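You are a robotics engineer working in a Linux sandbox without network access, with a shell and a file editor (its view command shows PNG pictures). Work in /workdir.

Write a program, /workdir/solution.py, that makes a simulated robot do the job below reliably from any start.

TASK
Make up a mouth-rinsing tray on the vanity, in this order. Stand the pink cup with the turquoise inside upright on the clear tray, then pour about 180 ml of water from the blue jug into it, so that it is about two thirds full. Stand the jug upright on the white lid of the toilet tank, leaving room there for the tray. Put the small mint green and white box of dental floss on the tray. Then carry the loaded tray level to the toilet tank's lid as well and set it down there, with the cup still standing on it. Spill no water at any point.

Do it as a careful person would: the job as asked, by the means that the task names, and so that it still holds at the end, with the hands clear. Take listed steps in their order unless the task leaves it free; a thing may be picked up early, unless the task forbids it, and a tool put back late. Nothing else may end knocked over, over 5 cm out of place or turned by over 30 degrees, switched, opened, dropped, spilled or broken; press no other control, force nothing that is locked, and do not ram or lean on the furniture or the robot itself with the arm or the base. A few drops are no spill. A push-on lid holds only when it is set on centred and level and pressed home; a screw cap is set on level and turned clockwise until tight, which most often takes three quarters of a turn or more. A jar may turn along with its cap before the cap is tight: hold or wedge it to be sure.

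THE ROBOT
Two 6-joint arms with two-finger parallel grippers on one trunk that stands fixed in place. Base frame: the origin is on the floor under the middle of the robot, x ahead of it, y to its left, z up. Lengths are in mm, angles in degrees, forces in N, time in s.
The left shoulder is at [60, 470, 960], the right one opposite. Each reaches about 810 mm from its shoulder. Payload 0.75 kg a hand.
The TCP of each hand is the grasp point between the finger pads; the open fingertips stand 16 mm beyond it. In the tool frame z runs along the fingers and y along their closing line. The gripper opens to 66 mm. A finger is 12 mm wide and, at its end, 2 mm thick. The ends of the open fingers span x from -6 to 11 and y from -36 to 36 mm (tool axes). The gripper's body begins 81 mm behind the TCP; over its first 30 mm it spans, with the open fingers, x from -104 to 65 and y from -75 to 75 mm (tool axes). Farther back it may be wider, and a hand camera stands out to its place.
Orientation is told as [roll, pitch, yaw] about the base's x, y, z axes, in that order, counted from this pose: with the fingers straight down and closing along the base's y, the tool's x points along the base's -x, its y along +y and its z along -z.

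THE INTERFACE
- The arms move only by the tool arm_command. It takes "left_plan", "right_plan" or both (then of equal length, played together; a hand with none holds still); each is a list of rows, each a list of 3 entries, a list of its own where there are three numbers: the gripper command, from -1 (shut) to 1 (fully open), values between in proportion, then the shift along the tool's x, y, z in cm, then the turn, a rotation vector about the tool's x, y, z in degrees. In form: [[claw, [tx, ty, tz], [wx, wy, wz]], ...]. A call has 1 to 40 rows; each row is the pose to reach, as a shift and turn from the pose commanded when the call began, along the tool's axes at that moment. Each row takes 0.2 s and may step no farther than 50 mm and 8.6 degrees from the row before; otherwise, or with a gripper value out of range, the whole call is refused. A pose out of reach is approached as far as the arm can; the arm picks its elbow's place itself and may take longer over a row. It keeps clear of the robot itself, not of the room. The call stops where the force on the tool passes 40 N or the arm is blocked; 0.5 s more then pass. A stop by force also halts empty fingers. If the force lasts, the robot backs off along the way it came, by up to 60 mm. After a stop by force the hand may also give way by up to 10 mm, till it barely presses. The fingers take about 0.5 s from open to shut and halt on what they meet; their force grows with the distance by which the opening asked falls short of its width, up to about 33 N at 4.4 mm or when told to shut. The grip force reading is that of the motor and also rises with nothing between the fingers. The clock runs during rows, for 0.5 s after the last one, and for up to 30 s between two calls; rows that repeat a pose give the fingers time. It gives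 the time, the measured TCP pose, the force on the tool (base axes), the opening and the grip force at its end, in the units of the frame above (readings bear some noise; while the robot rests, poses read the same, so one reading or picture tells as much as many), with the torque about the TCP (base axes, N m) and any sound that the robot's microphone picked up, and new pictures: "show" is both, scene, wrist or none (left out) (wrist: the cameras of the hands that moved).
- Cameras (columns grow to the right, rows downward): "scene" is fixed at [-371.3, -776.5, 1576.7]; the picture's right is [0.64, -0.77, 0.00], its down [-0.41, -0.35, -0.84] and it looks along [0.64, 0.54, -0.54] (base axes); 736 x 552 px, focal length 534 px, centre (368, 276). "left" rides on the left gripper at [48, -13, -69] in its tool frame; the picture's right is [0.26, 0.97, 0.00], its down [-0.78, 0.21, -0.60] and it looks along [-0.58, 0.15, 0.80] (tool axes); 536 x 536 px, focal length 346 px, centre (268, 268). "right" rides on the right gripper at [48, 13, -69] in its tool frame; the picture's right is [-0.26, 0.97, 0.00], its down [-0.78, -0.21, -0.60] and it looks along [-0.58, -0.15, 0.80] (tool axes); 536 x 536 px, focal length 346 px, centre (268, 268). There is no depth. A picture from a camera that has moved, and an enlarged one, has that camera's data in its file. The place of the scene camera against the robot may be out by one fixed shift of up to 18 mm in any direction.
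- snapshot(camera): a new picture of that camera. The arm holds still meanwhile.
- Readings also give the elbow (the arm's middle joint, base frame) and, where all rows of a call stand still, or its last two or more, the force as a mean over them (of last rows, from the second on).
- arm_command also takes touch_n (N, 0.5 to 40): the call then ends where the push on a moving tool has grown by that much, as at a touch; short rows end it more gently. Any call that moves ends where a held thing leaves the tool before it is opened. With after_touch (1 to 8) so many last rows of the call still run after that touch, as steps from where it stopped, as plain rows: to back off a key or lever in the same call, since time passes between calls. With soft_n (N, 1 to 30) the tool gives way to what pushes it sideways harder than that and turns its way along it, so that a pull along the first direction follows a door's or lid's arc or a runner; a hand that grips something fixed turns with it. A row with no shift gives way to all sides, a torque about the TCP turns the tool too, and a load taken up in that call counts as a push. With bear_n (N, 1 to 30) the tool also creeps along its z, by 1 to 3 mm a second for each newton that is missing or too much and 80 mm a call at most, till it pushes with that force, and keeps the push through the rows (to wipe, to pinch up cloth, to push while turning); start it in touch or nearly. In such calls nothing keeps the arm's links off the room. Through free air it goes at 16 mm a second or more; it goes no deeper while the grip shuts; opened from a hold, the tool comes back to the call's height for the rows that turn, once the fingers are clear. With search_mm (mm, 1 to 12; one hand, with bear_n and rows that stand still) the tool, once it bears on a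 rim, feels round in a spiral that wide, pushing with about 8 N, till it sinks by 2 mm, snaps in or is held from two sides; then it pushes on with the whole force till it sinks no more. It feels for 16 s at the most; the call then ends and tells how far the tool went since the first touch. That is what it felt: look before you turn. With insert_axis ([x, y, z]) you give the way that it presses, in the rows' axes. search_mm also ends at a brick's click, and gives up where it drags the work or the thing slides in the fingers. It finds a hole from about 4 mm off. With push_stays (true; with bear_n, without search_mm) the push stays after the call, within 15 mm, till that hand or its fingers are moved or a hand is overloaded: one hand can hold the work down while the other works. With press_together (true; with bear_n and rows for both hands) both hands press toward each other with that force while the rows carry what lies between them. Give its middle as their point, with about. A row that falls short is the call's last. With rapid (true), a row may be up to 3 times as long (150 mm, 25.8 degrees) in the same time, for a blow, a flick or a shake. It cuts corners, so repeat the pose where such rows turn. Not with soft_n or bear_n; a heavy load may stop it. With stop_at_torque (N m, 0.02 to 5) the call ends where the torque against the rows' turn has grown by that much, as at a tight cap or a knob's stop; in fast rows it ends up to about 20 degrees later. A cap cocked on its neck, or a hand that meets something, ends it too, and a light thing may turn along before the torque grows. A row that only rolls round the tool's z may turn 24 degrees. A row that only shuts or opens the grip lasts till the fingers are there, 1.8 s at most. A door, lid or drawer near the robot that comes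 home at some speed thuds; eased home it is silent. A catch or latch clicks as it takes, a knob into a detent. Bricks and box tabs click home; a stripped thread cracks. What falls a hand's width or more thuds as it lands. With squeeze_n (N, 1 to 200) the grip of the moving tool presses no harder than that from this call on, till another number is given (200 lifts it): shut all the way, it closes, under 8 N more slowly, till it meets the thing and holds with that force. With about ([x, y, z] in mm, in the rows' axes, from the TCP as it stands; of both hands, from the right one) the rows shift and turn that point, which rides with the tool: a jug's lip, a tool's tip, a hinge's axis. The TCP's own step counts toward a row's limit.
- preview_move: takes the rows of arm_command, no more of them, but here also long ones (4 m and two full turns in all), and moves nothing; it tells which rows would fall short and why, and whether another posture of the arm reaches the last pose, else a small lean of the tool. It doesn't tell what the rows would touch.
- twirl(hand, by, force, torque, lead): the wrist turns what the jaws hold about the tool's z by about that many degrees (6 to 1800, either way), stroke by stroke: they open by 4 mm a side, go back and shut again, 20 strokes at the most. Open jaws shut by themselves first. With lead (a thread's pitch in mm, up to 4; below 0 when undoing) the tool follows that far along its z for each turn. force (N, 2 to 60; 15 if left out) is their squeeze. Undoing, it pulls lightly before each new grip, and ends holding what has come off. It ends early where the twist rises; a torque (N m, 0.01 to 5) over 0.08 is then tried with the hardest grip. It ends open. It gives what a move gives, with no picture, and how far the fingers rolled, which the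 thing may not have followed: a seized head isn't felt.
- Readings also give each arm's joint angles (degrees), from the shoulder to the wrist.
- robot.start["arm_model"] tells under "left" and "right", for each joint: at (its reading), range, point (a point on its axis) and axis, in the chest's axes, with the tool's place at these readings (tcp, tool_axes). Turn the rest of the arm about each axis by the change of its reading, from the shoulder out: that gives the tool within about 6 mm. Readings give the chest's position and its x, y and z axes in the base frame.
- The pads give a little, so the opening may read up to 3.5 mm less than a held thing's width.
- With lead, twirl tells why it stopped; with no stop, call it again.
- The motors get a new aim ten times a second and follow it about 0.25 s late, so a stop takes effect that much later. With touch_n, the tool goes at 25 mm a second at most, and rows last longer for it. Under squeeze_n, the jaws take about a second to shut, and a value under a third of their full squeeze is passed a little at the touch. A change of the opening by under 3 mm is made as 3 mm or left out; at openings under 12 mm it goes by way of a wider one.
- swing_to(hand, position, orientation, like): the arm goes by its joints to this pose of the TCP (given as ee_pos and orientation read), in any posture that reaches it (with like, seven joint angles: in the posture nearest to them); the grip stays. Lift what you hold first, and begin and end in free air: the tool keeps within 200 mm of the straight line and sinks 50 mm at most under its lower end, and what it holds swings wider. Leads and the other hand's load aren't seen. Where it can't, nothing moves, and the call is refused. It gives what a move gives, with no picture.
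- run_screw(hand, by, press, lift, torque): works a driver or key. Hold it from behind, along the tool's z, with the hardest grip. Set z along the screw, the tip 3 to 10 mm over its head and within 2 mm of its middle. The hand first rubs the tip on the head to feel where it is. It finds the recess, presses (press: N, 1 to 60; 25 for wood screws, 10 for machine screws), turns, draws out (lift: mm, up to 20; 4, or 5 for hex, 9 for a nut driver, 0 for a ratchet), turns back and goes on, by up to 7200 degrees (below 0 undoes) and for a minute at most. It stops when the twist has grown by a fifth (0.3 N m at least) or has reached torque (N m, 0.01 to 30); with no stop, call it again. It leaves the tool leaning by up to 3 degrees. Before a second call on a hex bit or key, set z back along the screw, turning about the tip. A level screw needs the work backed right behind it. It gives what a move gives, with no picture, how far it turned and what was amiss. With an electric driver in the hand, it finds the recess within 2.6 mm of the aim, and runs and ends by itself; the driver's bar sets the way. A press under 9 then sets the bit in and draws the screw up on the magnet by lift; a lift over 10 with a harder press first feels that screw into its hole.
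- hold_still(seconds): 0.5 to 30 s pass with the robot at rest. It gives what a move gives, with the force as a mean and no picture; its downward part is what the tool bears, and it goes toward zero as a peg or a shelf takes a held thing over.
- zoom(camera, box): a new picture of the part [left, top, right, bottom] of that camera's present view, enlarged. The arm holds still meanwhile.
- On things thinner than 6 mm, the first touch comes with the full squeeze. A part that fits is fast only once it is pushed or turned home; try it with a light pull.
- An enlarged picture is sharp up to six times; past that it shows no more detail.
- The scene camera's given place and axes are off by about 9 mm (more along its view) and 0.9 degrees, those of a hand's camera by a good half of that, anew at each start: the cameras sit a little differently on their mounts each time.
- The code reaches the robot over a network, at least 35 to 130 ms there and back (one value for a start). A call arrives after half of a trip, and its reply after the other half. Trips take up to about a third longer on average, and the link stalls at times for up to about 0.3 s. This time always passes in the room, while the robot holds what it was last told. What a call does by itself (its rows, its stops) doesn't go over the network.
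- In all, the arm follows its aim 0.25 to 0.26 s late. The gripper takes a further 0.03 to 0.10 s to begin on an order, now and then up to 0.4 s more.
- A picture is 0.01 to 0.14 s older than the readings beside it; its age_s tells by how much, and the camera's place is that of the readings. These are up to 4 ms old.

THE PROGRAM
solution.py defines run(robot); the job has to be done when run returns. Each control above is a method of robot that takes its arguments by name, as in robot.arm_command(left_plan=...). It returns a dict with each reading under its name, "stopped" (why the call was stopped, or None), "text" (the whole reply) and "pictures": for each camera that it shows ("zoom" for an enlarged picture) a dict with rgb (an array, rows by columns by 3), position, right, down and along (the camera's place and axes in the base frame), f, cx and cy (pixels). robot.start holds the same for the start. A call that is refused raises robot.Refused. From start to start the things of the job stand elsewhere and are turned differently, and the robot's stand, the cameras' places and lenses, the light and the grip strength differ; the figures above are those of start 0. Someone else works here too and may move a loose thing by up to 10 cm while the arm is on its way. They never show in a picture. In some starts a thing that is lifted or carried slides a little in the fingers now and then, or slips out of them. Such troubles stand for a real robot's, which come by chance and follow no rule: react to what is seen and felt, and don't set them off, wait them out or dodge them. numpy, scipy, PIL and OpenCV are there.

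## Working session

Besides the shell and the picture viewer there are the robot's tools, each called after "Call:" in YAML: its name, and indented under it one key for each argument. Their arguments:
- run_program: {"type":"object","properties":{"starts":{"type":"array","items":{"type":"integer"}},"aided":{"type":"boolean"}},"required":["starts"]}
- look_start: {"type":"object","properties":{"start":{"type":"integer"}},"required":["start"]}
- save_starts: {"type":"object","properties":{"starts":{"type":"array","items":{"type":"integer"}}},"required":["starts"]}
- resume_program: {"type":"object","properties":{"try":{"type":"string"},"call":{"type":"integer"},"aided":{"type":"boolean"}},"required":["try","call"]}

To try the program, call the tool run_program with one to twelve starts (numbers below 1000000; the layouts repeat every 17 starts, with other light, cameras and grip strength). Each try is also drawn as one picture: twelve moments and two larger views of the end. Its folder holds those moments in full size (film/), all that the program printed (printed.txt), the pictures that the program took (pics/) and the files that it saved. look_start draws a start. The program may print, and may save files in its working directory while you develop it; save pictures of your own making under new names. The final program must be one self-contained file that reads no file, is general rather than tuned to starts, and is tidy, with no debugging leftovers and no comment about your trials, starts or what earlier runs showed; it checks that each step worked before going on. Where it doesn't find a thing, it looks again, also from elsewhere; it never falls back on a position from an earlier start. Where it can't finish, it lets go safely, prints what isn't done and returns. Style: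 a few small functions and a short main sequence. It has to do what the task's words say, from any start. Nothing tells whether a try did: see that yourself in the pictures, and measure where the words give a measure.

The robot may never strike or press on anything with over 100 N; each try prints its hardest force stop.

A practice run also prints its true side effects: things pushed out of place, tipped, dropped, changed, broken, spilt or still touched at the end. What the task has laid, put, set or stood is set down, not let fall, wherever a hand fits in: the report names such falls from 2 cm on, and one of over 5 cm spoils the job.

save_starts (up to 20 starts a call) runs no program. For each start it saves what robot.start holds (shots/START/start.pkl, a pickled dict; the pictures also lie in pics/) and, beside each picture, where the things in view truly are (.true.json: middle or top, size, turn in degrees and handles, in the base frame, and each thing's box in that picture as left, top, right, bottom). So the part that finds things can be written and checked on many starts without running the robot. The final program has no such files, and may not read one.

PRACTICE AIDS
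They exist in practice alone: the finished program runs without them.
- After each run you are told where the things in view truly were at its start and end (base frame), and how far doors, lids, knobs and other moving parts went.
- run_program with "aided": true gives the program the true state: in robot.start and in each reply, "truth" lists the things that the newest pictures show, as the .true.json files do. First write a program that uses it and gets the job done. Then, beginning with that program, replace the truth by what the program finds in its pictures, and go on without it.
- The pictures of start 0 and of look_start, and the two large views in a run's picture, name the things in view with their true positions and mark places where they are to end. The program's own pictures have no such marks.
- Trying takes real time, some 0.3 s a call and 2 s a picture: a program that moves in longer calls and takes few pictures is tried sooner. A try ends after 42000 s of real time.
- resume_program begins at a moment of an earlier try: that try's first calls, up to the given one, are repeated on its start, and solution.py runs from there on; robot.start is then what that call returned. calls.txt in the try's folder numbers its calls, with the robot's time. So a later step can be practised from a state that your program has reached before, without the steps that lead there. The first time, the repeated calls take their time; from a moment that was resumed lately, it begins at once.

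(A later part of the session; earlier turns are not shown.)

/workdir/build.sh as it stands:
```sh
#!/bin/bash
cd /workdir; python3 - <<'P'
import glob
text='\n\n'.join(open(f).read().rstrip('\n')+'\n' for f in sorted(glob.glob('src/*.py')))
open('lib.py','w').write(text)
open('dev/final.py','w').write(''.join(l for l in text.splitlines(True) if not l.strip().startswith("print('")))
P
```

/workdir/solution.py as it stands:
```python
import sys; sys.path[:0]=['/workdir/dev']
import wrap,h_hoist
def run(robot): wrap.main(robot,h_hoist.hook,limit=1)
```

```bash
cd /workdir && cat src/e_plan.py src/f_grip.py
```

```text
# ---------------------------------------------------------------- keeping clear

SHAPES = {      # upright prisms in each thing's own frame: middle, height, half length and width, rounding
    "stand": [((-200, 0), 835, (378, 640), 0), ((60, 470), 1000, (0, 0), 75), ((60, -470), 1000, (0, 0), 75)],
    "tank": [((0, 0), 0, (111, 260), 0),                # the tank's lid and, as seen from there,
             ((-170, 820), 60, (300, 480), 0)],         # the vanity,
    "room": [((150, 820), 180, (203, 480), 0),          # the basket and the taps,
             ((165, 820), 310, (203, 480), 0),          # the bottles,
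             ((-140, 1200), 310, (310, 110), 0),        # the caddy,
             ((320, 0), 3000, (200, 2000), 0),          # the wall,
             ((0, -500), 3000, (700, 215), 0)],         # and the shower curtain
    "cup": [((0, 0), 30, (0, 0), 31), ((0, 0), 90, (0, 0), 38.3)],
    "jug": [((0, 0), 125, (0, 0), 59)],
    "handle": [((77, 0), 125, (20, 9), 0)],
    "floss": [((0, 0), 48, (21, 9), 0)],
    "tray": [((0, s * 50), 28, (100, 3), 0) for s in (-1, 1)] + [((s * 97, 0), 28, (3, 52), 0) for s in (-1, 1)],
}
TWINS = {"jug": "handle", "tank": "room"}       # shapes that share a pose


def finger_points(opening, depths=range(0, 76, 15)):
    return np.array([[2.5 + a * (5.5 + 0.33 * d), b * (opening / 2 + out), 17 - d] for d in depths
                     for a in (-1, 0, 1) for b in (-1, 1) for out in (0.08 * d, 2 + 0.33 * d)])


FINGERS_SHUT = finger_points(0)
HAND_BODY = np.array([*itertools.product((-35, 0, 35), range(-75, 76, 25), (-81, -110)),
                      *itertools.product((-104, -70), (-28, 0, 28), (-81, -140)),
                      *itertools.product((40, 65), (-22, 0, 22), (-62, -85)),
                      *itertools.product((-40, 40), (-40, 40), (-160, -230))], float)


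def hand_points(pose, opening=OPEN):
    return apply(pose, np.vstack([FINGERS_SHUT + np.sign(FINGERS_SHUT) * Y * opening / 2, HAND_BODY]))


def arm_points(arm, pose):
    q = arm.joints_for(pose)
    elbow = arm.shoulder + turn(arm.sign * q[0] * Z) @ turn(q[1] * Y) @ [60, 0, 300]
    forearm = np.linspace(apply(pose, [0, 0, -200]), elbow, 6)
    return np.vstack([hand_points(pose), *(forearm + 40 * way for way in (X, Y, Z, -X, -Y, -Z))])


class Room:
    """The two arms, and the poses of the things that they must keep clear of."""

    def __init__(self, robot):
        self.left, self.right = Arm(robot, "left"), Arm(robot, "right")
        self.at = {"stand": frame()}
        self.note("tank", frame([690, -480, TANK_TOP]))     # a rough place to keep clear of and to look at
        self.reserved = np.zeros((0, 3))        # points that the other arm and its load are yet to pass
        self.water = {"cup": 0.0}               # ml, or None while it is not known
        self.calibrated = False
        self.unseen = ["tank", "tray", "floss"]

    def note(self, name, pose):
        self.at[name] = self.at[TWINS.get(name, name)] = pose

    def other(self, arm):
        return self.right if arm is self.left else self.left

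    def clearance(self, points, ignore=()):
        gaps = []
        for name in self.at.keys() - set(ignore):
            local = apply(inverse(self.at[name]), points)
            for middle, height, half, radius in SHAPES[name]:
                beyond = abs(local[:, :2] - middle) - half
                sideways = np.hypot(*np.maximum(beyond, 0).T) + np.minimum(beyond.max(1), 0) - radius
                gaps.append(np.maximum(sideways, local[:, 2] - height).min())
        return min(gaps)

    def others_points(self, arm):
        """Points of the other arm and its load."""
        other = self.other(arm)
        load = [apply(other.goal_pose() @ inverse(other.hold.grip), other.hold.load.points)] if other.hold else []
        return np.vstack([arm_points(other, other.goal_pose()), self.reserved, *load])

    def space(self, arm, pose):
        """How far the empty hand at this pose is from everything, the other arm included."""
        between = cdist(arm_points(arm, pose), self.others_points(arm)).min()
        return min(self.clearance(hand_points(pose, arm.opening)), between - 30)


def joint_path(arm, start, end):
    """Joint angles on a straight line from start to end, in rows of a moderate pace."""
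    probe = [arm.forward(start + t * (end - start)) for t in np.linspace(0, 1, 12)]
    count = 12 * max(len(line(a, b, 4, 0.8)) for a, b in zip(probe, probe[1:]))
    return [start + (end - start) * (i + 1) / count for i in eased(count)]


def travel(arm, room, pose):
    """Take the empty hand to a pose through free air, by a higher way where the direct one is not clear."""
    here = arm.goal_pose()
    need = min(25, *(room.space(arm, p) - 2 for p in (here, pose)))
    home = np.array([arm.sign * bearing(pose[:3, 3] + here[:3, 3] - 2 * arm.shoulder), -12, 85, 0, 95, 0])
    exits, entries = ([[]] + [[arm.joints_for(p)] for p in (raised(end, 50), backed(end, 60), raised(end, 110))
                              if arm.leeway(p) > -2] for end in (here, pose))
    for middle, first, last in itertools.product(([], [home]), exits, entries):
        stops = [arm.goal, *first, *middle, *last, arm.joints_for(pose)]
        path = arm.in_turns([q for a, b in zip(stops, stops[1:]) for q in joint_path(arm, a, b)])
        if all(room.space(arm, arm.pose_at(q)) >= need for q in path):
            arm.sag, arm.drag = np.zeros(6), 0.0
            return arm.follow(path)
    raise Trouble(f"no clear way for the {arm.side} arm")


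def park(arm, room):
    """Take the hand out of the way, if it is empty."""
    pose = frame([300, -430 * arm.sign, 1080], DOWN)
    if not arm.hold and apart(pose, arm.goal_pose()) > 5:
        travel(arm, room, pose)


# ---------------------------------------------------------------- looking

LOOKS = {       # what to have in the picture, from how many places, at which elevations and distances
    "cup": (CUP.points, 2, (50, 62), (240,)),
    "jug": (np.vstack([JUG.points, ring(95, 100)[::4]]), 3, (45, 56), (300,)),
    "floss": (grid(110, 110, 40), 2, (60, 75), (230,)),
    "tray": (grid(230, 150, 28), 2, (70, 88), (240, 280)),
    "tank": (grid(260, 560, 0), 3, (55, 75), (420, 480)),
}
SEARCH = [frame([x, y, VANITY_TOP]) for x, y in ((335, -10), (300, 200), (530, 0), (300, 380), (450, 200))]


def in_sight(arm, pose, points, blockers):
    """The share of the points that the hand's camera has in its picture, behind neither a finger nor a blocker."""
    eye, local = arm.lens()[:3, 3], apply(inverse(pose), points)
    seen = apply(inverse(arm.lens()), local)
    share = (np.copysign(OPEN / 2, local[:, 1] - eye[1]) - eye[1]) / (local[:, 1] - eye[1] + 1e-9)
    passes = eye + share[:, None] * (local - eye)
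    hidden = (passes[:, 2] < 22) & (passes[:, 0] < 14 + 0.6 * (17 - passes[:, 2]))
    blockers, far = apply(inverse(pose), blockers) - eye, np.linalg.norm(local - eye, axis=1, keepdims=True)
    along = (local - eye) / far @ blockers.T
    hidden |= ((np.sum(blockers ** 2, axis=1) - along ** 2 < 14 ** 2) & (along > 0) & (along < far)).any(1)
    return np.mean((abs(seen[:, :2]).max(1) < 0.73 * seen[:, 2]) & ~hidden)


def outlooks(arm, room, target, bearings, elevations, distances):
    """Free poses within reach that have the target in the open part of the hand camera's picture."""
    lens = arm.lens()
    gaze = axes(lens[:3, :3] @ [0, -0.3, 1], X)
    rolls = np.array([spun(roll) @ frame(rotation=gaze.T) @ frame(-lens[:3, 3]) for roll in range(0, 360, 20)])
    for b, e, distance in itertools.product(bearings, elevations, distances):
        away = np.cos(np.radians(e)) * heading(b) + np.sin(np.radians(e)) * Z
        poses = frame(target + distance * away, axes(-away, heading(b + 90))) @ rolls
        q = abs(arm.joints_for(poses))
        for pose in poses[(arm.leeway(poses) > 5) & (q[:, 3] < 85) & (q[:, 5] < 135)]:
            if room.space(arm, pose) > 35:
                yield pose


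def survey(arm, room, points, count, elevations, distances, bearings=range(0, 360, 30)):
    """Pictures that show the points well, from postures that differ as much as can be."""
    poses = list(outlooks(arm, room, points.mean(0), bearings, elevations, distances))
    if not poses:
        return []
    other = room.other(arm)
    blockers = arm_points(other, other.goal_pose())
    shares = np.array([in_sight(arm, pose, points, blockers) for pose in poses])
    poses = np.array(poses)[shares >= shares.max() - 0.05 * count]
    postures = arm.joints_for(poses)
    chosen, weighted = [abs(postures - arm.goal).max(1).argmin()], postures * [1, 1.5, 1, 1, 1.5, 0.4]
    while len(chosen) < count:
        chosen.append(cdist(weighted, weighted[chosen]).min(1).argmax())
    views = []
    while chosen:
        nearest = min(chosen, key=lambda i: abs(postures[i] - arm.goal).max())
        chosen.remove(nearest)
        travel(arm, room, poses[nearest])
        views.append(arm.look())
    return views


def find(arm, room, name):
    """Look for a thing where it was last seen, then elsewhere, and note its pose. Returns the views of it."""
    park(room.other(arm), room)
    points, count, elevations, distances = LOOKS[name]
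    places = [room.at[name]] * 2 + SEARCH if name in room.at else SEARCH[name == "floss":] + SEARCH[:1]
    for tries in range(len(places)):
        near = places.pop(0)
        views = survey(arm, room, apply(near, points), count + (tries > 0), elevations, distances)
        if views and (pose := sight(name, views, near, 170)) is not None:
            room.note(name, pose)
            if apart(pose, near) < 70:
                return views
            places.insert(0, pose)
    raise Trouble(f"the {name} is not to be seen")


def get_bearings(room):
    """Calibrate both arms on the cup and the jug, wherever these stand."""
    arms = room.left, room.right
    views = {arm.side: [arm.look()] for arm in arms}
    for _ in range(4):
        for vessel in (CUP, JUG):
            if found := [f for view in views["left"] + views["right"] if (f := sight_vessel(view, vessel))]:
                room.note(vessel.name, upright(found[-1][0], VANITY_TOP))
        points = np.vstack([apply(room.at[name], vessel.points) if name in room.at else apply(VANITY, grid(400, 500, 0))
                            for name, vessel in VESSELS.items()])
        for arm in arms:
            park(room.other(arm), room)
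            views[arm.side] = survey(arm, room, points, 6, (45, 60, 75, 88), (250, 330))
        misfit = calibrate(arms, views)
        print('misfit', misfit)
        if misfit < 5:
            break
    else:
        raise Trouble("the pictures of the cup and the jug do not agree")
    for name in ("cup", "jug", "floss"):
        if (pose := sight(name, views["left"] + views["right"], VANITY, 370)) is not None:
            room.note(name, pose)
    room.calibrated = True


def look_around(room):
    while room.unseen:
        find(room.left if room.unseen[0] == "floss" else room.right, room, room.unseen[0])
        room.unseen.pop(0)
# ---------------------------------------------------------------- gripping and carrying

STANDOFF = 70.0     # how far back from a grip the hand stops to look


def wall_grips(place, flare, pitches, depth):
    """Ways to pinch a wall that faces +x and leans out by flare, at a place that lies depth under its rim.

    The hand is pitched along the wall, with the middle of the fingers' touch at that place.
    """
    out, up = turn(flare * Y) @ X, turn(flare * Y) @ Z
    for pitch, flip in itertools.product(sorted({*pitches, *np.negative(pitches)}), (1, -1)):
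        down = -turn(pitch * out) @ up
        rotation = axes(down, flip * np.cross(out, down))
        middle = 2.5 * rotation[1, 0] + np.clip(17 * down[1], -4.5, 4.5) + 0.9 * depth * down[1] / down[2]
        yield frame(place - middle * Y, rotation)


def rim_grips(vessel, radius, depth, pitches, step):
    grips = list(wall_grips(np.array([radius, 0, vessel.height - depth]), vessel.flare, pitches, depth))
    return [spun(around) @ grip for around in range(0, 360, step) for grip in grips]


def plain_lift(arm, pose, grip, count):
    return [raised(pose, 40)]


def elbow_lift(arm, pose, grip, count=1):
    """Lift by the elbow: with the full jug far out, the shoulder has only the strength to hold it."""
    return [arm.bent(arm.joints_for(pose @ grip), 0, -7) @ inverse(grip)]


def hoist(arm, pose, grip, count):
    """Lift by the elbow, swing the load in round the wrist so that the shoulder can rise, and swing it back.

    The elbow goes on rising, so that its friction keeps in step with the shoulder's.
    """
    q = arm.joints_for(pose @ grip)
    swing = wrapped(arm.sign * q[0] - bearing(pose[:3, 3] - apply(pose @ grip, -200 * Z))) - 108
    stops = [(0, -8, 0), (0, -9, swing), (-7, -10, swing), (min(26 - q[1], -12), -11, 0)]
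    return [arm.bent(q, *row) @ inverse(grip) for a, b in zip(stops, stops[1:]) for row in np.linspace(a, b, count)]


@dataclass
class Load:
    """How a thing is carried."""
    name: str
    grips: list             # the hand's possible poses in the thing's frame
    opening: float
    squeeze: float
    widths: tuple           # what the fingers' opening may read while they hold it
    points: np.ndarray
    along: tuple = ()       # what goes with it
    deeper: float = 0.0     # how far the fingers go on from the grip, to end on the thing's floor
    slide: float = 0.0      # how far up from the grip they may be seen to have slid
    lift: callable = plain_lift     # gives its poses on the way up, count of them to each stretch


@dataclass
class Hold:
    """A load in a hand."""
    load: Load
    grip: np.ndarray        # the hand's pose in the load's frame
    origin: np.ndarray      # where the load was taken from
    parts: dict             # the poses, in the load's frame, of all that is carried


CUP_LOAD = Load("cup", rim_grips(CUP, 35, 6, (0, 15, 30), 20), 26, 20, (0.8, 12), CUP.points)
JUG_LOAD = Load("jug", rim_grips(JUG, 49.5, 19, (25, 30, 35), 10), 36, 200, (1.5, 14),
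                np.vstack([JUG.points, ring(JUG.foot, -15)[::4], HANDLE[::3] + 8 * X]), ("handle",), slide=12, lift=hoist)
FAR_JUG_LOAD = replace(JUG_LOAD, lift=elbow_lift)
FLOSS_LOAD = Load("floss", [spun(90) @ grip for grip in wall_grips(32 * Z, 0, (0, 15, 30, 45), 0)],
                  40, 15, (12, 24), slab(*FLOSS_SIZE[:2], 4, 0, FLOSS_SIZE[2])[::2])
TRAY_LOAD = Load("tray", [spun(around) @ grip for around in (90, 270) for along in (-6, 0, 6)
                          for grip in wall_grips(np.array([50, along, 26]), 10, (10, 15, 25, 35), 0)],
                 18, 200, (0.8, 8), grid(*TRAY_SIZE), ("cup", "floss"), deeper=6, slide=-2)


def comfort(arm, room, load, grip, route):
    """The least that is to spare with the load along a route: degrees of a joint, or mm from other things."""
    hands, carried = route @ grip, (load.name, *load.along)
    if abs(np.diff(arm.joints_for(hands), axis=0)).max() > 180:
        return -np.inf
    return min(arm.leeway(hands).min(),
               room.clearance(np.vstack([hand_points(pose, load.opening / 2) for pose in hands]), carried),
               room.clearance(np.vstack([apply(p, load.points) for p in route if tilt(p) < 5]), (*carried, "tank")),
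               room.clearance(np.vstack([apply(p, load.points) for p in route]), (*carried, "tank", "cup")))


def in_steps(poses):
    return np.array([poses[0]] + [p for a, b in zip(poses, poses[1:]) for p in line(a, b, 25, 8)])


def open_grips(arm, room, load):
    """The grips that the hand can get to on the standing load, each with the route of its lift."""
    start = room.at[load.name]
    poses = start @ np.array(load.grips)
    for k in np.flatnonzero(np.minimum(arm.leeway(poses), arm.leeway(backed(poses, STANDOFF))) > 0):
        points = [hand_points(backed(poses[k], by), opening) for by, opening in
                  ((0, load.opening), (25, load.opening), (STANDOFF, OPEN))]
        if room.clearance(np.vstack(points), [load.name]) > 2:
            yield load.grips[k], [start, *load.lift(arm, start, load.grips[k], 5)]


def carried_pose(arm):
    return arm.goal_pose() @ inverse(arm.hold.grip)


def plan(arm, room, load, ways):
    """The most comfortable grip and route, or None. ways(start, grip) gives the routes to choose from."""
    def merit(spare, grip):
        return min(spare, 16) + 0.3 * tilt(grip) if spare > (-4 if arm.hold else 0) else -np.inf

    starts = [(arm.hold.grip, [carried_pose(arm)])] if arm.hold else open_grips(arm, room, load)
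    options = [(grip, np.array([*lift, *route])) for grip, lift in starts for route in ways(lift[-1], grip)]
    if not options:
        return None
    leeways = arm.leeway(np.vstack([route @ grip for grip, route in options])).reshape(len(options), -1).min(1)
    best, best_merit = None, -np.inf
    for leeway, (grip, route) in sorted(zip(leeways, options), key=lambda o: -merit(o[0], o[1][0]) - o[0] / 50):
        if merit(leeway, grip) > best_merit + 1 and merit(comfort(arm, room, load, grip, route), grip) > best_merit + 1:
            if (value := merit(comfort(arm, room, load, grip, in_steps(route)), grip)) > best_merit:
                best, best_merit = (grip, route), value
    return best


def route_for(arm, room, ways):
    if found := plan(arm, room, arm.hold.load, ways):
        return found[1]
    raise Trouble(f"no way to carry the {arm.hold.load.name}")


def ways_to(ends, rises=(50, 135)):
    """Routes that go up, across at one height above the vanity, and down to one of the ends."""
    return lambda start, grip: ([upright(start, VANITY_TOP + rise), upright(end, VANITY_TOP + rise), end]
                                for rise in rises for end in ends)


def holds(arm):
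    return arm.hold.load.widths[0] < arm.width() < arm.hold.load.widths[1]


def carry(arm, *poses, step=15):
    """Take the load along straight lines through the poses."""
    arm.move(*(np.array(poses) @ arm.hold.grip), step=step, swing=step / 5)
    arm.learn()
    if not holds(arm):
        raise Trouble(f"the {arm.hold.load.name} is not in the fingers")


def approach(arm, room, load, grip):
    """Bring the fingertips right up to a thing, looking twice whether it is still in its place. Returns its pose."""
    mark = "cup" if load.name == "tray" else load.name        # from close by the tray is told by the cup on it
    travel(arm, room, backed(room.at[load.name] @ grip, STANDOFF))
    arm.learn()
    seen = sight(mark, [arm.look()], room.at[mark], 20)
    print('approach', load.name, 180 - tilt(grip), None if seen is None else (seen[:3, 3] - room.at[mark][:3, 3]).round(1))
    if seen is not None and apart(seen, room.at[mark]) < 12:
        start, top = seen @ inverse(room.at[mark]) @ room.at[load.name], load.points[:, 2].max() + 3
        arm.grip(load.opening)
        arm.move(backed(start @ grip, (hand_points(grip, load.opening)[:, 2].min() - top) / grip[2, 2]), step=12)
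        arm.learn()
        if is_there(mark, arm.look(), seen):
            return start
    raise Trouble(f"the {load.name} is not where it was seen")


def take(arm, room, load, ways):
    """Grip a thing so that one of the ways is open to it, and lift it. Does nothing if it is held already."""
    if arm.hold:
        return
    park(room.other(arm), room)
    if not (found := plan(arm, room, load, ways)):
        raise Trouble(f"no way to take the {load.name}")
    grip, start = found[0], approach(arm, room, load, found[0])
    arm.move(start @ grip, step=8)
    arm.settle()
    if load.deeper:
        arm.grip(load.widths[1])
        arm.move(backed(start @ grip, -load.deeper), step=4)
        grip = inverse(start) @ arm.pose()
    arm.grip(0, load.squeeze)
    print('width', arm.width())
    back = inverse(room.at[load.name])
    arm.hold = Hold(load, grip, start, {name: back @ room.at.pop(name) for name in (load.name, *load.along)})
    first, *rest = load.lift(arm, start, grip, 30)
    carry(arm, first, step=8)
    if rest:
        carry(arm, *rest)


def draw_back(arm, opening):
    arm.grip(opening)
    arm.move(backed(arm.goal_pose(), STANDOFF), step=12)
    arm.grip(OPEN)


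def release(arm, room):
    """Open the fingers, draw them back and note where the load was left."""
    hold, arm.hold = arm.hold, None
    left_at = arm.pose() @ inverse(hold.grip)
    base = VANITY_TOP if left_at[2, 3] > VANITY_TOP - 30 else TANK_TOP
    for name, part in hold.parts.items():
        room.at[name] = upright(left_at, base) @ part
    draw_back(arm, hold.load.opening)


def put(arm, room, route):
    """Carry the load along a route, lower it at the end until it stands, and let go."""
    carry(arm, *route[1:-1])
    for height in np.minimum((24, 13), route[-2][2, 3] - route[-1][2, 3]):
        carry(arm, raised(route[-1], height), step=8)
    for depth in range(-6, 40, 4):
        arm.move(raised(route[-1], -depth) @ arm.hold.grip, step=6)
        print('lower', depth, arm.miss().round(1))
        if arm.miss()[2] > 7:
            arm.relax()
            return release(arm, room)
    raise Trouble(f"nothing to stand the {arm.hold.load.name} on")


def refit(arm, view, vessel):
    """Correct the grip by where a view shows a vessel that the arm carries. Tells whether it did."""
    hand, part, paint = arm.pose(), arm.hold.parts[vessel.name], vessel_paint(view, vessel)
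    believed = hand @ inverse(arm.hold.grip) @ part
    swings = [frame(), *(frame(rotation=turn(by * way)) for way in (X, Y) for by in (-15, -7, 7, 15))]
    fits = [fit_outline(view, paint, vessel.parts, raised(hand @ swing @ inverse(hand) @ believed, -slide), LOOSE)
            for swing in swings for slide in (0, 14, 28)]
    pose, _, share = max(fits, key=lambda fit: fit[2])
    print('refit', vessel.name, np.sort([f[2] for f in fits])[::-1][:18:4].round(2), 'tilt', round(tilt(pose), 1), 'was', round(tilt(hand @ inverse(arm.hold.grip) @ part), 1), (pose - hand @ inverse(arm.hold.grip) @ part)[:3, 3].round(1), 'w', arm.width())
    if share < 0.55:
        return False
    arm.hold.grip = part @ inverse(frame(pose[:3, 3], axes(pose[:3, 2], believed[:3, 0]))) @ hand
    print('slid', (arm.hold.grip[2, 3] - arm.hold.load.grips[0][2, 3]).round(1))
    if arm.hold.grip[2, 3] > arm.hold.load.grips[0][2, 3] + arm.hold.load.slide:
        raise Trouble(f"the {arm.hold.load.name} has slid to the fingers' ends")
    return True


def check_grip(arm, room, vessel):
    """Look with the other hand at how a carried vessel hangs, and correct the grip by it."""
    for elevations in ((20, 35, 45), (10, 55)):
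        points = apply(carried_pose(arm) @ arm.hold.parts[vessel.name], vessel.points)
        if any(refit(arm, view, vessel) for view in survey(room.other(arm), room, points, 1, elevations, (260, 320))):
            return
    raise Trouble(f"the carried {vessel.name} is not to be seen")
```

```bash
cd /workdir && cat src/g_pour.py src/h_job.py; cat dev/h_hoist.py dev/rec.py dev/nn.sh dev/ed.py
```

```text
# ---------------------------------------------------------------- pouring

DOSE = 180.0        # ml
HEAD = 6.2          # how far the jug is tipped beyond brimming while the water runs


def pouring(cup, towards, lip, angle):
    """The pose of the jug, tipped by angle towards a bearing over the point of its rim at bearing lip.

    As it tips, the lip comes over the cup's middle, as low as the jug's wall allows.
    """
    ahead, slope = np.interp(angle, (0, 20, 35), (-52, -20, 5)), np.radians(np.clip(85 - angle, 8, 50))
    height = (CUP.rim + 5) * np.tan(slope) + 5 / np.cos(slope) + np.interp(angle, (0, 35), (26, 0))
    place = cup[:3, 3] + ahead * heading(towards) + (CUP.height + height) * Z
    return frame(place, turn(towards * Z) @ turn(angle * Y)) @ frame([-JUG.top, 0, -JUG.height]) @ spun(-lip)


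def pour_ways(room):
    """Routes of the jug to the cup and through the pour, with the hand across from the lip and the handle aside."""
    steepest = brim_angle(room.water["jug"] + room.water["cup"] - DOSE) + HEAD + 2
    tips = [np.array([pouring(room.at["cup"], towards, 0, angle) for angle in (0, 20, 40, 58, steepest)])
            for towards in range(-180, 180, 15)]

    def ways(start, grip):
        for lip in bearing(grip[:3, 3]) + np.array([160, 180, 200]):
            if abs(wrapped(lip)) > 45:
                for poses, rise in itertools.product(tips @ spun(-lip), (60, 140)):
                    yield [upright(start, VANITY_TOP + rise), upright(poses[0], VANITY_TOP + rise), *poses]
    return ways


def watch_pour(room, towards, lip):
    """Bring the left camera to where it sees jug and cup, out of the pour's way, and find the cup from there."""
    left, right, cup = room.left, room.right, room.at["cup"]
    jugs = [pouring(cup, towards, lip, angle) for angle in (0, 20, 45, 60, 80)]
    room.reserved = np.vstack([arm_points(right, jug @ right.hold.grip) for jug in jugs]
                              + [apply(jug, JUG_LOAD.points) for jug in jugs])
    points = np.vstack([apply(cup, CUP.points), apply(jugs[2], JUG.points)])
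    views = survey(left, room, points, 1, (42, 50), (270, 320), towards + np.array([-90, -75, -60, -45, 45, 60, 75, 90]))
    room.reserved = np.zeros((0, 3))
    seen = sight("cup", views, cup, 20)
    if seen is None or apart(seen, cup) > 15:
        raise Trouble("the cup is not where it was seen")
    room.note("cup", seen)


def pour(room, towards, lip):
    """Pour what the cup lacks in one brisk go: a weak stream would cling to the jug and run down its wall."""
    def jug(angle):
        return pouring(room.at["cup"], towards, lip, angle)

    def tip(*angles):
        carry(right, *map(jug, angles), step=12)

    right, lack = room.right, DOSE - room.water["cup"]
    first, last = brim_angle(room.water["jug"]), brim_angle(room.water["jug"] - lack) + HEAD
    angles = np.unique([0, 10, 20, *(first - np.array([24, 18, 12, 6]))])
    try:
        for stage in (angles[:1], angles[1:-3], angles[-3:-1], angles[-1:], angles[-1:]):
            tip(*stage)
            if not refit(right, room.left.look(), JUG):
                raise Trouble("the jug's lip cannot be told")
        tip(angles[-1])
        right.settle(1.0)
        print('pour', room.water, first, last)
        rows = [first, first + 7, *np.linspace(first + 9, last, round(lack / 17)), *np.arange(last - 8, first - 14, -8)]
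        room.water["cup"] = None
        right.follow([right.joints_for(jug(angle) @ right.hold.grip) for angle in rows])
    finally:
        if holds(right):
            tip(*angles[angles < tilt(carried_pose(right)) + 1][::-1])
# ---------------------------------------------------------------- the steps of the job

def stands_on(room, name, base, half):
    """Whether a thing was last seen standing within half (x, y) of the middle of another."""
    return name in room.at and base in room.at and (abs((inverse(room.at[base]) @ room.at[name])[:2, 3]) < half).all()


def tray_places(room, places, turns):
    """Poses on the tray's floor, in a frame with y away from the wall that the right hand will take."""
    tray = room.at["tray"]
    tray = tray if tray[:3, 1] @ (tray[:3, 3] - room.right.shoulder) > 0 else tray @ spun(180)
    return [tray @ frame([x, y, TRAY_FLOOR]) @ spun(angle) for x, y in places for angle in turns]


def tank_places(room, xs, y, turns):
    return [room.at["tank"] @ frame([x, y, 0]) @ spun(angle) for x in xs for angle in turns]


def find_tray(room):
    """Look for the tray and, if it has moved, for what it bore."""
    before, borne = room.at["tray"], [name for name in ("cup", "floss") if stands_on(room, name, "tray", (100, 52))]
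    find(room.right, room, "tray")
    if apart(before, room.at["tray"]) > 8:
        for name in borne:
            find(room.right, room, name)


def set_on_tray(room, load, places):
    """Stand a thing on the tray with the left hand. places() tells where, by the tray's newest pose."""
    take(room.left, room, load, ways_to(places()))
    find_tray(room)
    park(room.right, room)
    put(room.left, room, route_for(room.left, room, ways_to(places())))
    find(room.left, room, load.name)


def stand_cup(room):
    set_on_tray(room, CUP_LOAD, lambda: tray_places(room, [(35, 7)], range(0, 360, 20)))
    find_tray(room)


def add_floss(room):
    set_on_tray(room, FLOSS_LOAD, lambda: tray_places(room, [(-62, 0)], (90, 270, 70, 110, 250, 290)))


def ways_to_tank(room):
    return ways_to(tank_places(room, (-10, -30), -160, range(0, 360, 15)), (60, 125))


def serving_ways(room):
    """The ways to pour, for those grips that can also stand the jug on the tank afterwards."""
    pours, stows = pour_ways(room), ways_to_tank(room)

    def ways(start, grip):
        ends = np.array([route[-1] for route in stows(start, grip)])
        return pours(start, grip) if room.right.leeway(ends @ grip).max() > 3 else []
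    return ways


def ways_across(arm, ends):
    """Routes to one of the ends, just over the vanity, on which the shoulder need not rise."""
    def ways(start, grip):
        for end in ends:
            first, last = arm.joints_for(np.array([start, *elbow_lift(arm, end, grip)]) @ grip)
            if last[1] > first[1] - 0.3 and abs(last - first).max() < 60:
                yield [*(arm.pose_at(q) @ inverse(grip) for q in np.linspace(first, last, 12)[1:]), end]
    return ways


def is_handy(room, spot):
    """Whether the right hand could take the jug for the pour if it stood at this spot."""
    here = room.at["jug"]
    room.note("jug", spot)
    is_free = room.clearance(apply(spot, JUG_LOAD.points), ("jug", "handle", "tank")) > 12
    found = is_free and plan(room.right, room, JUG_LOAD, serving_ways(room))
    room.note("jug", here)
    return bool(found)


def fetch_jug(room):
    """Stand the jug by the vanity's right edge, within the right hand's reach."""
    for x in range(-230, -139, 15):
        spot = frame(apply(room.at["tank"], [x, 446, VANITY_TOP - TANK_TOP]), room.at["jug"][:3, :3])
        ends = [spot @ spun(angle) for angle in range(-40, 41, 20) if is_handy(room, spot @ spun(angle))]
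        for arm in (room.left, room.right):
            if plan(arm, room, FAR_JUG_LOAD, ways_across(arm, ends)):
                take(arm, room, FAR_JUG_LOAD, ways_across(arm, ends))
                return put(arm, room, route_for(arm, room, ways_across(arm, ends)))
    raise Trouble("no way to take the jug")


def fill_cup(room):
    right = room.right
    if not right.hold:
        room.water["jug"] = water_in(find(right, room, "jug"), JUG, room.at["jug"])
        if room.water["jug"] is None:
            raise Trouble("no water is to be seen in the jug")
        if not plan(right, room, JUG_LOAD, serving_ways(room)):
            return fetch_jug(room)
        take(right, room, JUG_LOAD, serving_ways(room))
        check_grip(right, room, JUG)
    park(room.left, room)
    route = route_for(right, room, pour_ways(room))
    carry(right, *route[1:4])
    towards = bearing(route[-1][:, 2])
    lip, before = towards - bearing(route[3][:, 0]), room.water["cup"]
    watch_pour(room, towards, lip)
    pour(room, towards, lip)
    gauge_cup(room)
    room.water["jug"] -= room.water["cup"] - before


def gauge_cup(room):
    water = water_in([room.left.look()], CUP, room.at["cup"])
    if water is None:
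        water = water_in(find(room.left, room, "cup"), CUP, room.at["cup"])
    if water is None:
        raise Trouble("no water is to be seen in the cup")
    print('water', water)
    room.water["cup"] = water


def stow_jug(room):
    take(room.right, room, JUG_LOAD, ways_to_tank(room))
    check_grip(room.right, room, JUG)
    park(room.left, room)
    put(room.right, room, route_for(room.right, room, ways_to_tank(room)))
    find(room.right, room, "jug")


def carry_tray(room):
    left, right = room.left, room.right
    ways = ways_to(tank_places(room, (-10, -28), 50, (90, 270)), (35,))
    find(right, room, "cup")
    find_tray(room)
    if undone(room)[0][0] is not carry_tray:
        return
    take(right, room, TRAY_LOAD, ways)
    for _ in range(2):
        check_grip(right, room, CUP)
        carry(right, upright(carried_pose(right), VANITY_TOP + 35), step=6)
    park(left, room)
    put(right, room, route_for(right, room, ways))
    for name in ("cup", "floss"):
        find(right, room, name)


STEPS = [       # each step, what is amiss while it is not done, and how that is told
    (get_bearings, "the arms are not calibrated", lambda room: room.calibrated),
    (look_around, "the things are not all found", lambda room: not room.unseen),
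    (stand_cup, "the cup is not on the tray", lambda room: stands_on(room, "cup", "tray", (60, 22))),
    (fill_cup, "the cup is not filled", lambda room: (room.water["cup"] or 0) > DOSE - 25),
    (stow_jug, "the jug is not on the tank", lambda room: stands_on(room, "jug", "tank", (60, 200))),
    (add_floss, "the floss is not on the tray", lambda room: stands_on(room, "floss", "tray", (88, 42))),
    (carry_tray, "the tray is not on the tank", lambda room: stands_on(room, "tray", "tank", (50, 150))),
]


def undone(room):
    return [(step, lack) for step, lack, is_done in STEPS if not is_done(room)]


def let_go(arm, room):
    """Stand what the hand still holds where it was taken from, and leave the hand open."""
    if arm.hold and holds(arm):
        here, origin = carried_pose(arm), arm.hold.origin
        is_far = np.linalg.norm(here[:3, 3] - origin[:3, 3]) > 45
        found = is_far and plan(arm, room, arm.hold.load, ways_to([origin]))
        top = max(here[2, 3], origin[2, 3] + 40 * is_far)
        put(arm, room, found[1] if found else [here, upright(here, top), upright(origin, top), origin])
    elif arm.hold:
        release(arm, room)
    elif arm.opening < OPEN:
        draw_back(arm, min(arm.width() + 16, OPEN))


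def recover(room):
    """After a trouble: empty the hands, and look anew at the things."""
    room.reserved = np.zeros((0, 3))
    for arm in (room.right, room.left):
        let_go(arm, room)
    if room.left.heard_fall or room.right.heard_fall:
        raise Trouble("something has fallen")
    if not room.unseen:
        for name in ("tray", "cup", "floss", "jug"):
            find(room.left if name in ("cup", "floss") and room.at[name][1, 3] > -150 else room.right, room, name)
        if room.water["cup"] is None:
            gauge_cup(room)


def attempt(robot, action, *arguments):
    """Do an action and tell whether it went through."""
    try:
        action(*arguments)
    except (Trouble, robot.Refused) as trouble:
        print(f"Trouble: {trouble}")
        return False
    return True


def run(robot):
    room = Room(robot)
    for _ in range(len(STEPS) + 8):
        if not undone(room) or not any(attempt(robot, step, room) for step in (undone(room)[0][0], recover, recover)):
            break
    for arm in (room.left, room.right):
        attempt(robot, let_go, arm, room)
        attempt(robot, park, arm, room)
    lacks = [lack for _, lack in undone(room)]
    print(f"Not done: {'; '.join(lacks)}." if lacks else f"Done, with {room.water['cup']:.0f} ml in the cup.")
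import numpy as np
def hook(lib,rb,say):
    send=lib.Arm.send
    def tell(arm,tag):
        t=next((t for t in rb.last.get('truth',[]) if t['name']=='bath jug' and 'centre' in t),None)
        if t: say(tag,arm.pose()[:3,3],'jug',t['centre'],t['foot_top_z'],'tilt',t['tilt'],'relz',round(arm.pose()[2,3]-t['centre'][2]),'w',arm.width(),arm.joints()[1:3])
    def sent(arm,aims,**o):
        if arm.hold:
            for k in range(0,len(aims),8):
                try: send(arm,aims[k:k+8],**o)
                finally: tell(arm,k)
        else: send(arm,aims,**o); arm.opening<60 and tell(arm,'free')
    lib.Arm.send=sent
    def run(robot):
        room=lib.Room(robot); right=room.right
        room.water['jug']=lib.water_in(lib.find(right,room,'jug'),lib.JUG,room.at['jug'])
        lib.take(right,room,lib.JUG_LOAD,lib.serving_ways(room))
    lib.run=run
import pickle,sys,numpy as np
np.set_printoptions(linewidth=200,suppress=True,precision=1)
class Rec:
    def __init__(s,robot):
        s.r=robot; s.start=robot.start; s.Refused=robot.Refused; s.log=[('start',{},robot.start)]; s.last=robot.start; s.extra={}
    def __getattr__(s,name):
        def f(**k):
            if name=='arm_command' and 'show' not in k: pass
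            r=getattr(s.r,name)(**k); s.log.append((name,k,r))
            if r.get('stopped'): print('STOP',r['stopped'])
            if 'clock' in r: s.last=r
            return r
        return f
    def n(s): return len(s.log)-1
    def save(s): pickle.dump(s.log,open('log.pkl','wb')); pickle.dump(s.extra,open('extra.pkl','wb'))
def truth(r): return {t['name']:t for t in r['truth'] if 'centre' in t or t['name']=='toilet tank lid'}
#!/bin/bash
# short notes of a run
grep -E 'STEP|Trouble|slid|width|water|pour|Done|Not done|phantom|misfit' /workdir/runs/$1/notes.txt | sed -E 's/ real [0-9]+s//; s/ [0-9]+s\]/]/; s/STEP (let_go|park)//' | cut -c1-110 | tr '\n' ' '; echo
def sub(f,a,b,n=1):
    f='/workdir/src/'+f if '/' not in f else f
    s=open(f).read(); assert s.count(a)>=1,(f,a); assert n==0 or s.count(a)==1,('many',a); open(f,'w').write(s.replace(a,b))
```

```bash
cd /workdir && ./build.sh && cp lib.py solution.py && python3 -c "import solution" && echo ok
```

```text
ok
```

Call:
run_program:
  starts: [209,44]

```text
start 209: the program ran to its end; ended at 689 s after 238 calls; force stops 0; side effects: none; picture: runs/034_start209/film.png
truly, at the start (base frame, mm): rinsing cup middle [301.0, 124.0, 825.0], turned -164.0 degrees; clear tray top [330.0, -20.0, 783.0], turned 0.0 degrees; bath jug middle [500.0, -20.0, 843.0], turned 180.0 degrees; toilet tank lid top [676.0, -493.0, 720.0], turned -90.0 degrees; dental floss box middle [234.0, 279.0, 798.0], turned 107.0 degrees; clear tray middle [330.0, -20.0, 794.0], turned 0.0 degrees; floss box lid middle [234.0, 279.0, 822.0], turned to -0.0 degrees (shut 0.0, open 140.0); argan oil bottle cap middle [666.0, -108.0, 941.0], turned -90.0 degrees; tea tree oil bottle cap middle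 [670.0, -64.0, 924.0], turned -90.0 degrees; aloe gel bottle cap middle [702.0, -119.0, 967.0], turned -90.0 degrees; nail remover bottle cap middle [656.0, -19.0, 906.0], turned -90.0 degrees; serum bottle cap middle [687.0, -21.0, 947.0], turned -90.0 degrees; argan oil bottle middle [666.0, -108.0, 872.0], turned -90.0 degrees; tea tree oil bottle middle [670.0, -64.0, 856.0], turned -90.0 degrees; micellar water bottle cap middle [735.0, -94.0, 975.0], turned -90.0 degrees; nail remover bottle middle [656.0, -19.0, 847.0], turned -90.0 degrees
truly, at the end (base frame, mm): rinsing cup middle [654.0, -474.0, 769.0], turned 124.0 degrees; clear tray top [651.0, -439.0, 723.0], turned -91.0 degrees; bath jug middle [660.0, -631.0, 782.0], turned 115.0 degrees; toilet tank lid top [676.0, -493.0, 720.0], turned -90.0 degrees; dental floss box middle [650.0, -377.0, 742.0], turned 0.0 degrees; clear tray middle [651.0, -439.0, 734.0], turned -91.0 degrees
truly, parts that move: floss box lid turns from 0 (shut) to 140 (open) degrees: -0 at the start, -0 to -0 on the way, -0 at the end; body mist can button slides from 0 (shut) to 3 (open) mm: -0 at the start, -0 to -0 on the way, -0 at the end; basin cold tap turns from 0 (shut) to 80 (open) degrees: 0 at the start, 0 to 0 on the way, 0 at the end; soap dispenser pump slides from 0 (shut) to 14 (open) mm: -0 at the start, -0 to -0 on the way, -0 at the end; basin hot tap turns from 0 (shut) to 80 (open) degrees: 0 at the start, 0 to 0 on the way, 0 at the end; basin stopper slides from 0 (shut) to 10 (open) mm: 0 at the start, 0 to 0 on the way, 0 at the end; flush lever turns from 0 (shut) to 35 (open) degrees: -0 at the start, -0 to -0 on the way, -0 at the end
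misfit 2.298943565199262
tank score 0.5278407546266197
tray score 0.46411696347625375
tray score 0.39025943713507816
approach cup 6.960963026248521 [0.1 0.5 0. ]
there cup [np.int64(136), np.int64(51), np.int64(4)]
width 3.6
tray score 0.44152607547318173
tray score 0.40330925769584547
lower -6 [-0.6  0.6  0.1]
lower -2 [-0.5  0.1 -0.1]
lower 2 [-0.2 -0.2  1.1]
lower 6 [ 0.5 -1.2  4.2]
lower 10 [ 1.8 -2.1  8.2]
tray score 0.328327808161748
tray score 0.3040987789260062
level jug 58.75 0.133 0.01
level jug 59.25 0.149 0.012
level jug 58.5 0.146 0.016
approach jug 25.491022786727314 [ 1.  -0.6  0. ]
there jug [np.int64(35), np.int64(299), np.int64(4)]
width 4.4
refit jug [0.96 0.96 0.96 0.96 0.95] tilt 1.9 was 0.7 [ 4.2 -3.1 -3.1] w 4.4
slid 2.2
refit jug [0.94 0.93 0.93 0.93 0.92] tilt 0.3 was 0.7 [-1.4  0.3 -0.4] w 4.4
slid 2.2
refit jug [0.97 0.97 0.97 0.96 0.96] tilt 28.2 was 27.9 [-1.5  0.8 -1.2] w 4.4
slid 2.2
refit jug [0.96 0.96 0.95 0.95 0.95] tilt 39.2 was 40.3 [-2.3  2.4 -1. ] w 4.4
slid 2.3
refit jug [0.96 0.95 0.95 0.94 0.94] tilt 46.2 was 46.5 [-0.5  0.4  0.2] w 4.4
slid 2.1
refit jug [0.97 0.96 0.96 0.96 0.95] tilt 46.7 was 46.7 [-0.4  0.1  0.1] w 4.4
slid 1.8
pour {'cup': 0.0, 'jug': np.float64(355.25239539602296)} 52.5751281752695 70.84109898112862
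level cup 71.0 0.109 0.011
water 183.70041513552624
refit jug [0.97 0.95 0.95 0.94 0.94] tilt 0.4 was 0.7 [ 4.3 -0.6  0.5] w 4.0
slid 1.5
lower -6 [-0.4  0.6 -0.6]
lower -2 [ 0.1  2.1 -0.2]
lower 2 [1.4 1.7 2.5]
lower 6 [2.6 1.3 6. ]
lower 10 [3.7 1.  9.9]
approach floss 0.0 [-0.3  0.3  0. ]
there floss [np.int64(91), np.int64(1), np.int64(0)]
width 17.2
tray score 0.33524430522033705
tray score 0.33745292278320915
lower -6 [-0.9  2.4 -3.7]
lower -2 [-0.2  0.9 -1. ]
lower 2 [ 0.6 -0.8  2.8]
lower 6 [ 0.8 -1.1  6.8]
lower 10 [ 1.8 -3.1 10.5]
tray score 0.32633492609941495
tray score 0.32675266748958015
approach tray 14.106044260566364 [ 0.6 -0.1  0. ]
there cup [np.int64(60), np.int64(255), np.int64(0)]
width 2.4
refit cup [0.95 0.93 0.93 0.92 0.92] tilt 1.2 was 1.1 [0.5 2.5 7.2] w 2.4
slid -12.9
refit cup [0.94 0.93 0.92 0.92 0.92] tilt 0.5 was 0.4 [-0.3 -1.2 -3.5] w 2.4
slid -9.6
lower -6 [-0.3 -0.3  0.5]
lower -2 [-0.9 -0.5  2.3]
lower 2 [ 1.1 -0.5  5.9]
lower 6 [ 3.1 -0.3  9.5]
Done, with 184 ml in the cup.

start 44: the program ran to its end; ended at 681 s after 233 calls; force stops 0; side effects: none; picture: runs/034_start44/film.png
truly, at the start (base frame, mm): rinsing cup middle [293.0, 114.0, 825.0], turned -97.0 degrees; clear tray top [333.0, -51.0, 783.0], turned -1.0 degrees; bath jug middle [518.0, -24.0, 843.0], turned 97.0 degrees; toilet tank lid top [676.0, -493.0, 720.0], turned -90.0 degrees; dental floss box middle [253.0, 254.0, 798.0], turned -14.0 degrees; clear tray middle [333.0, -51.0, 794.0], turned -1.0 degrees; floss box lid middle [253.0, 254.0, 822.0], turned to -0.0 degrees (shut 0.0, open 140.0); argan oil bottle cap middle [666.0, -108.0, 941.0], turned -90.0 degrees; aloe gel bottle cap middle [702.0, -119.0, 967.0],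 turned -90.0 degrees; tea tree oil bottle cap middle [670.0, -64.0, 924.0], turned -90.0 degrees; argan oil bottle middle [666.0, -108.0, 872.0], turned -90.0 degrees; nail remover bottle cap middle [656.0, -19.0, 906.0], turned -90.0 degrees; micellar water bottle cap middle [735.0, -94.0, 975.0], turned -90.0 degrees; serum bottle cap middle [687.0, -22.0, 947.0], turned -90.0 degrees; aloe gel bottle middle [702.0, -119.0, 880.0], turned -90.0 degrees; tea tree oil bottle middle [670.0, -64.0, 856.0], turned -90.0 degrees
truly, at the end (base frame, mm): rinsing cup middle [649.0, -482.0, 769.0], turned -150.0 degrees; clear tray top [646.0, -444.0, 723.0], turned -91.0 degrees; bath jug middle [662.0, -630.0, 782.0], turned 52.0 degrees; toilet tank lid top [676.0, -493.0, 720.0], turned -90.0 degrees; dental floss box middle [643.0, -383.0, 742.0], turned -20.0 degrees; clear tray middle [646.0, -444.0, 734.0], turned -91.0 degrees
truly, parts that move: floss box lid turns from 0 (shut) to 140 (open) degrees: -0 at the start, -0 to -0 on the way, -0 at the end; body mist can button slides from 0 (shut) to 3 (open) mm: -0 at the start, -0 to -0 on the way, -0 at the end; basin cold tap turns from 0 (shut) to 80 (open) degrees: 0 at the start, 0 to 0 on the way, 0 at the end; soap dispenser pump slides from 0 (shut) to 14 (open) mm: -0 at the start, -0 to -0 on the way, -0 at the end; pop-up drain rod slides from 0 (shut) to 30 (open) mm: -0 at the start, -0 to -0 on the way, -0 at the end; basin hot tap turns from 0 (shut) to 80 (open) degrees: 0 at the start, 0 to 0 on the way, 0 at the end; flush lever turns from 0 (shut) to 35 (open) degrees: -0 at the start, -0 to -0 on the way, -0 at the end; basin stopper slides from 0 (shut) to 10 (open) mm: 0 at the start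, 0 to 0 on the way, 0 at the end
misfit 1.9084879228282818
tank score 0.3736203186130475
tray score 0.29339509081673093
tray score 0.2468747666461728
approach cup 6.960963026248521 [0.2 0.6 0. ]
there cup [np.int64(143), np.int64(44), np.int64(4)]
width 3.6
tray score 0.3242013342290129
tray score 0.27437613513769815
lower -6 [ 0.3 -0.2 -1.7]
lower -2 [ 0.4 -0.3 -0.6]
lower 2 [ 0.5 -0.3 -0.3]
lower 6 [ 1.3 -1.   3. ]
lower 10 [ 1.8 -1.3  6.9]
lower 14 [ 2.4 -2.4 10.9]
tray score 0.1928161328166866
tray score 0.20127553944245197
level jug 59.0 0.144 0.013
level jug 59.5 0.15 0.028
level jug 59.0 0.146 0.03
approach jug 25.491022786727314 [-0.4 -0.2  0. ]
there jug [np.int64(78), np.int64(219), np.int64(27)]
width 3.1
refit jug [0.94 0.92 0.91 0.5  0.48] tilt 2.5 was 1.6 [ 3.3 -0.3  5.4] w 3.1
slid -4.1
refit jug [0.98 0.97 0.97 0.97 0.96] tilt 2.3 was 0.8 [-0.9  6.5 -5.2] w 2.8
slid 0.5
refit jug [0.93 0.9  0.89 0.88 0.87] tilt 28.2 was 28.0 [ 0.   0.1 -0.3] w 2.8
slid 0.6
refit jug [0.85 0.85 0.84 0.83 0.82] tilt 40.2 was 40.1 [0.3 0.7 0. ] w 2.8
slid 0.5
refit jug [0.72 0.72 0.71 0.69 0.53] tilt 46.6 was 46.6 [0.1 0.1 0.5] w 2.8
slid 0.1
refit jug [0.74 0.73 0.72 0.7  0.47] tilt 46.4 was 46.6 [-0.1 -0.5 -0.5] w 2.8
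slid 0.5
pour {'cup': 0.0, 'jug': np.float64(357.0273804002233)} 52.463098071717916 70.70632969311895
level cup 70.5 0.138 0.017
water 181.94645028153946
refit jug [0.96 0.95 0.95 0.94 0.35] tilt 0.6 was 0.4 [-0.3 -0.7  0.4] w 2.8
slid 0.3
lower -6 [1.  1.3 1.4]
lower -2 [1.5 1.1 4.7]
lower 2 [2.7 2.1 7.8]
approach floss 0.0 [-0.8  0.5  0. ]
there floss [np.int64(90), np.int64(0), np.int64(0)]
width 17.4
tray score 0.23037724732188405
tray score 0.21792560197958372
lower -6 [-0.9  0.7 -0.4]
lower -2 [-0.6  0.4 -0.4]
lower 2 [-0.5  0.4  0.5]
lower 6 [-0.2 -1.   4.3]
lower 10 [ 0.4 -1.6  8.3]
tray score 0.24789293219132902
tray score 0.2803466278076194
approach tray 14.106044260566364 [-0.1 -0.4  0. ]
there cup [np.int64(55), np.int64(206), np.int64(12)]
width 2.2
refit cup [0.96 0.95 0.95 0.95 0.93] tilt 0.5 was 1.0 [0.5 3.4 8.4] w 2.2
slid -12.4
refit cup [0.95 0.93 0.93 0.92 0.92] tilt 0.8 was 0.5 [-0.9 -1.2 -2.5] w 2.2
slid -10.3
lower -6 [ 1.5 -1.2  2.4]
lower -2 [ 2.3 -1.1  3.5]
lower 2 [ 3.7 -1.1  7.1]
Done, with 182 ml in the cup.
```

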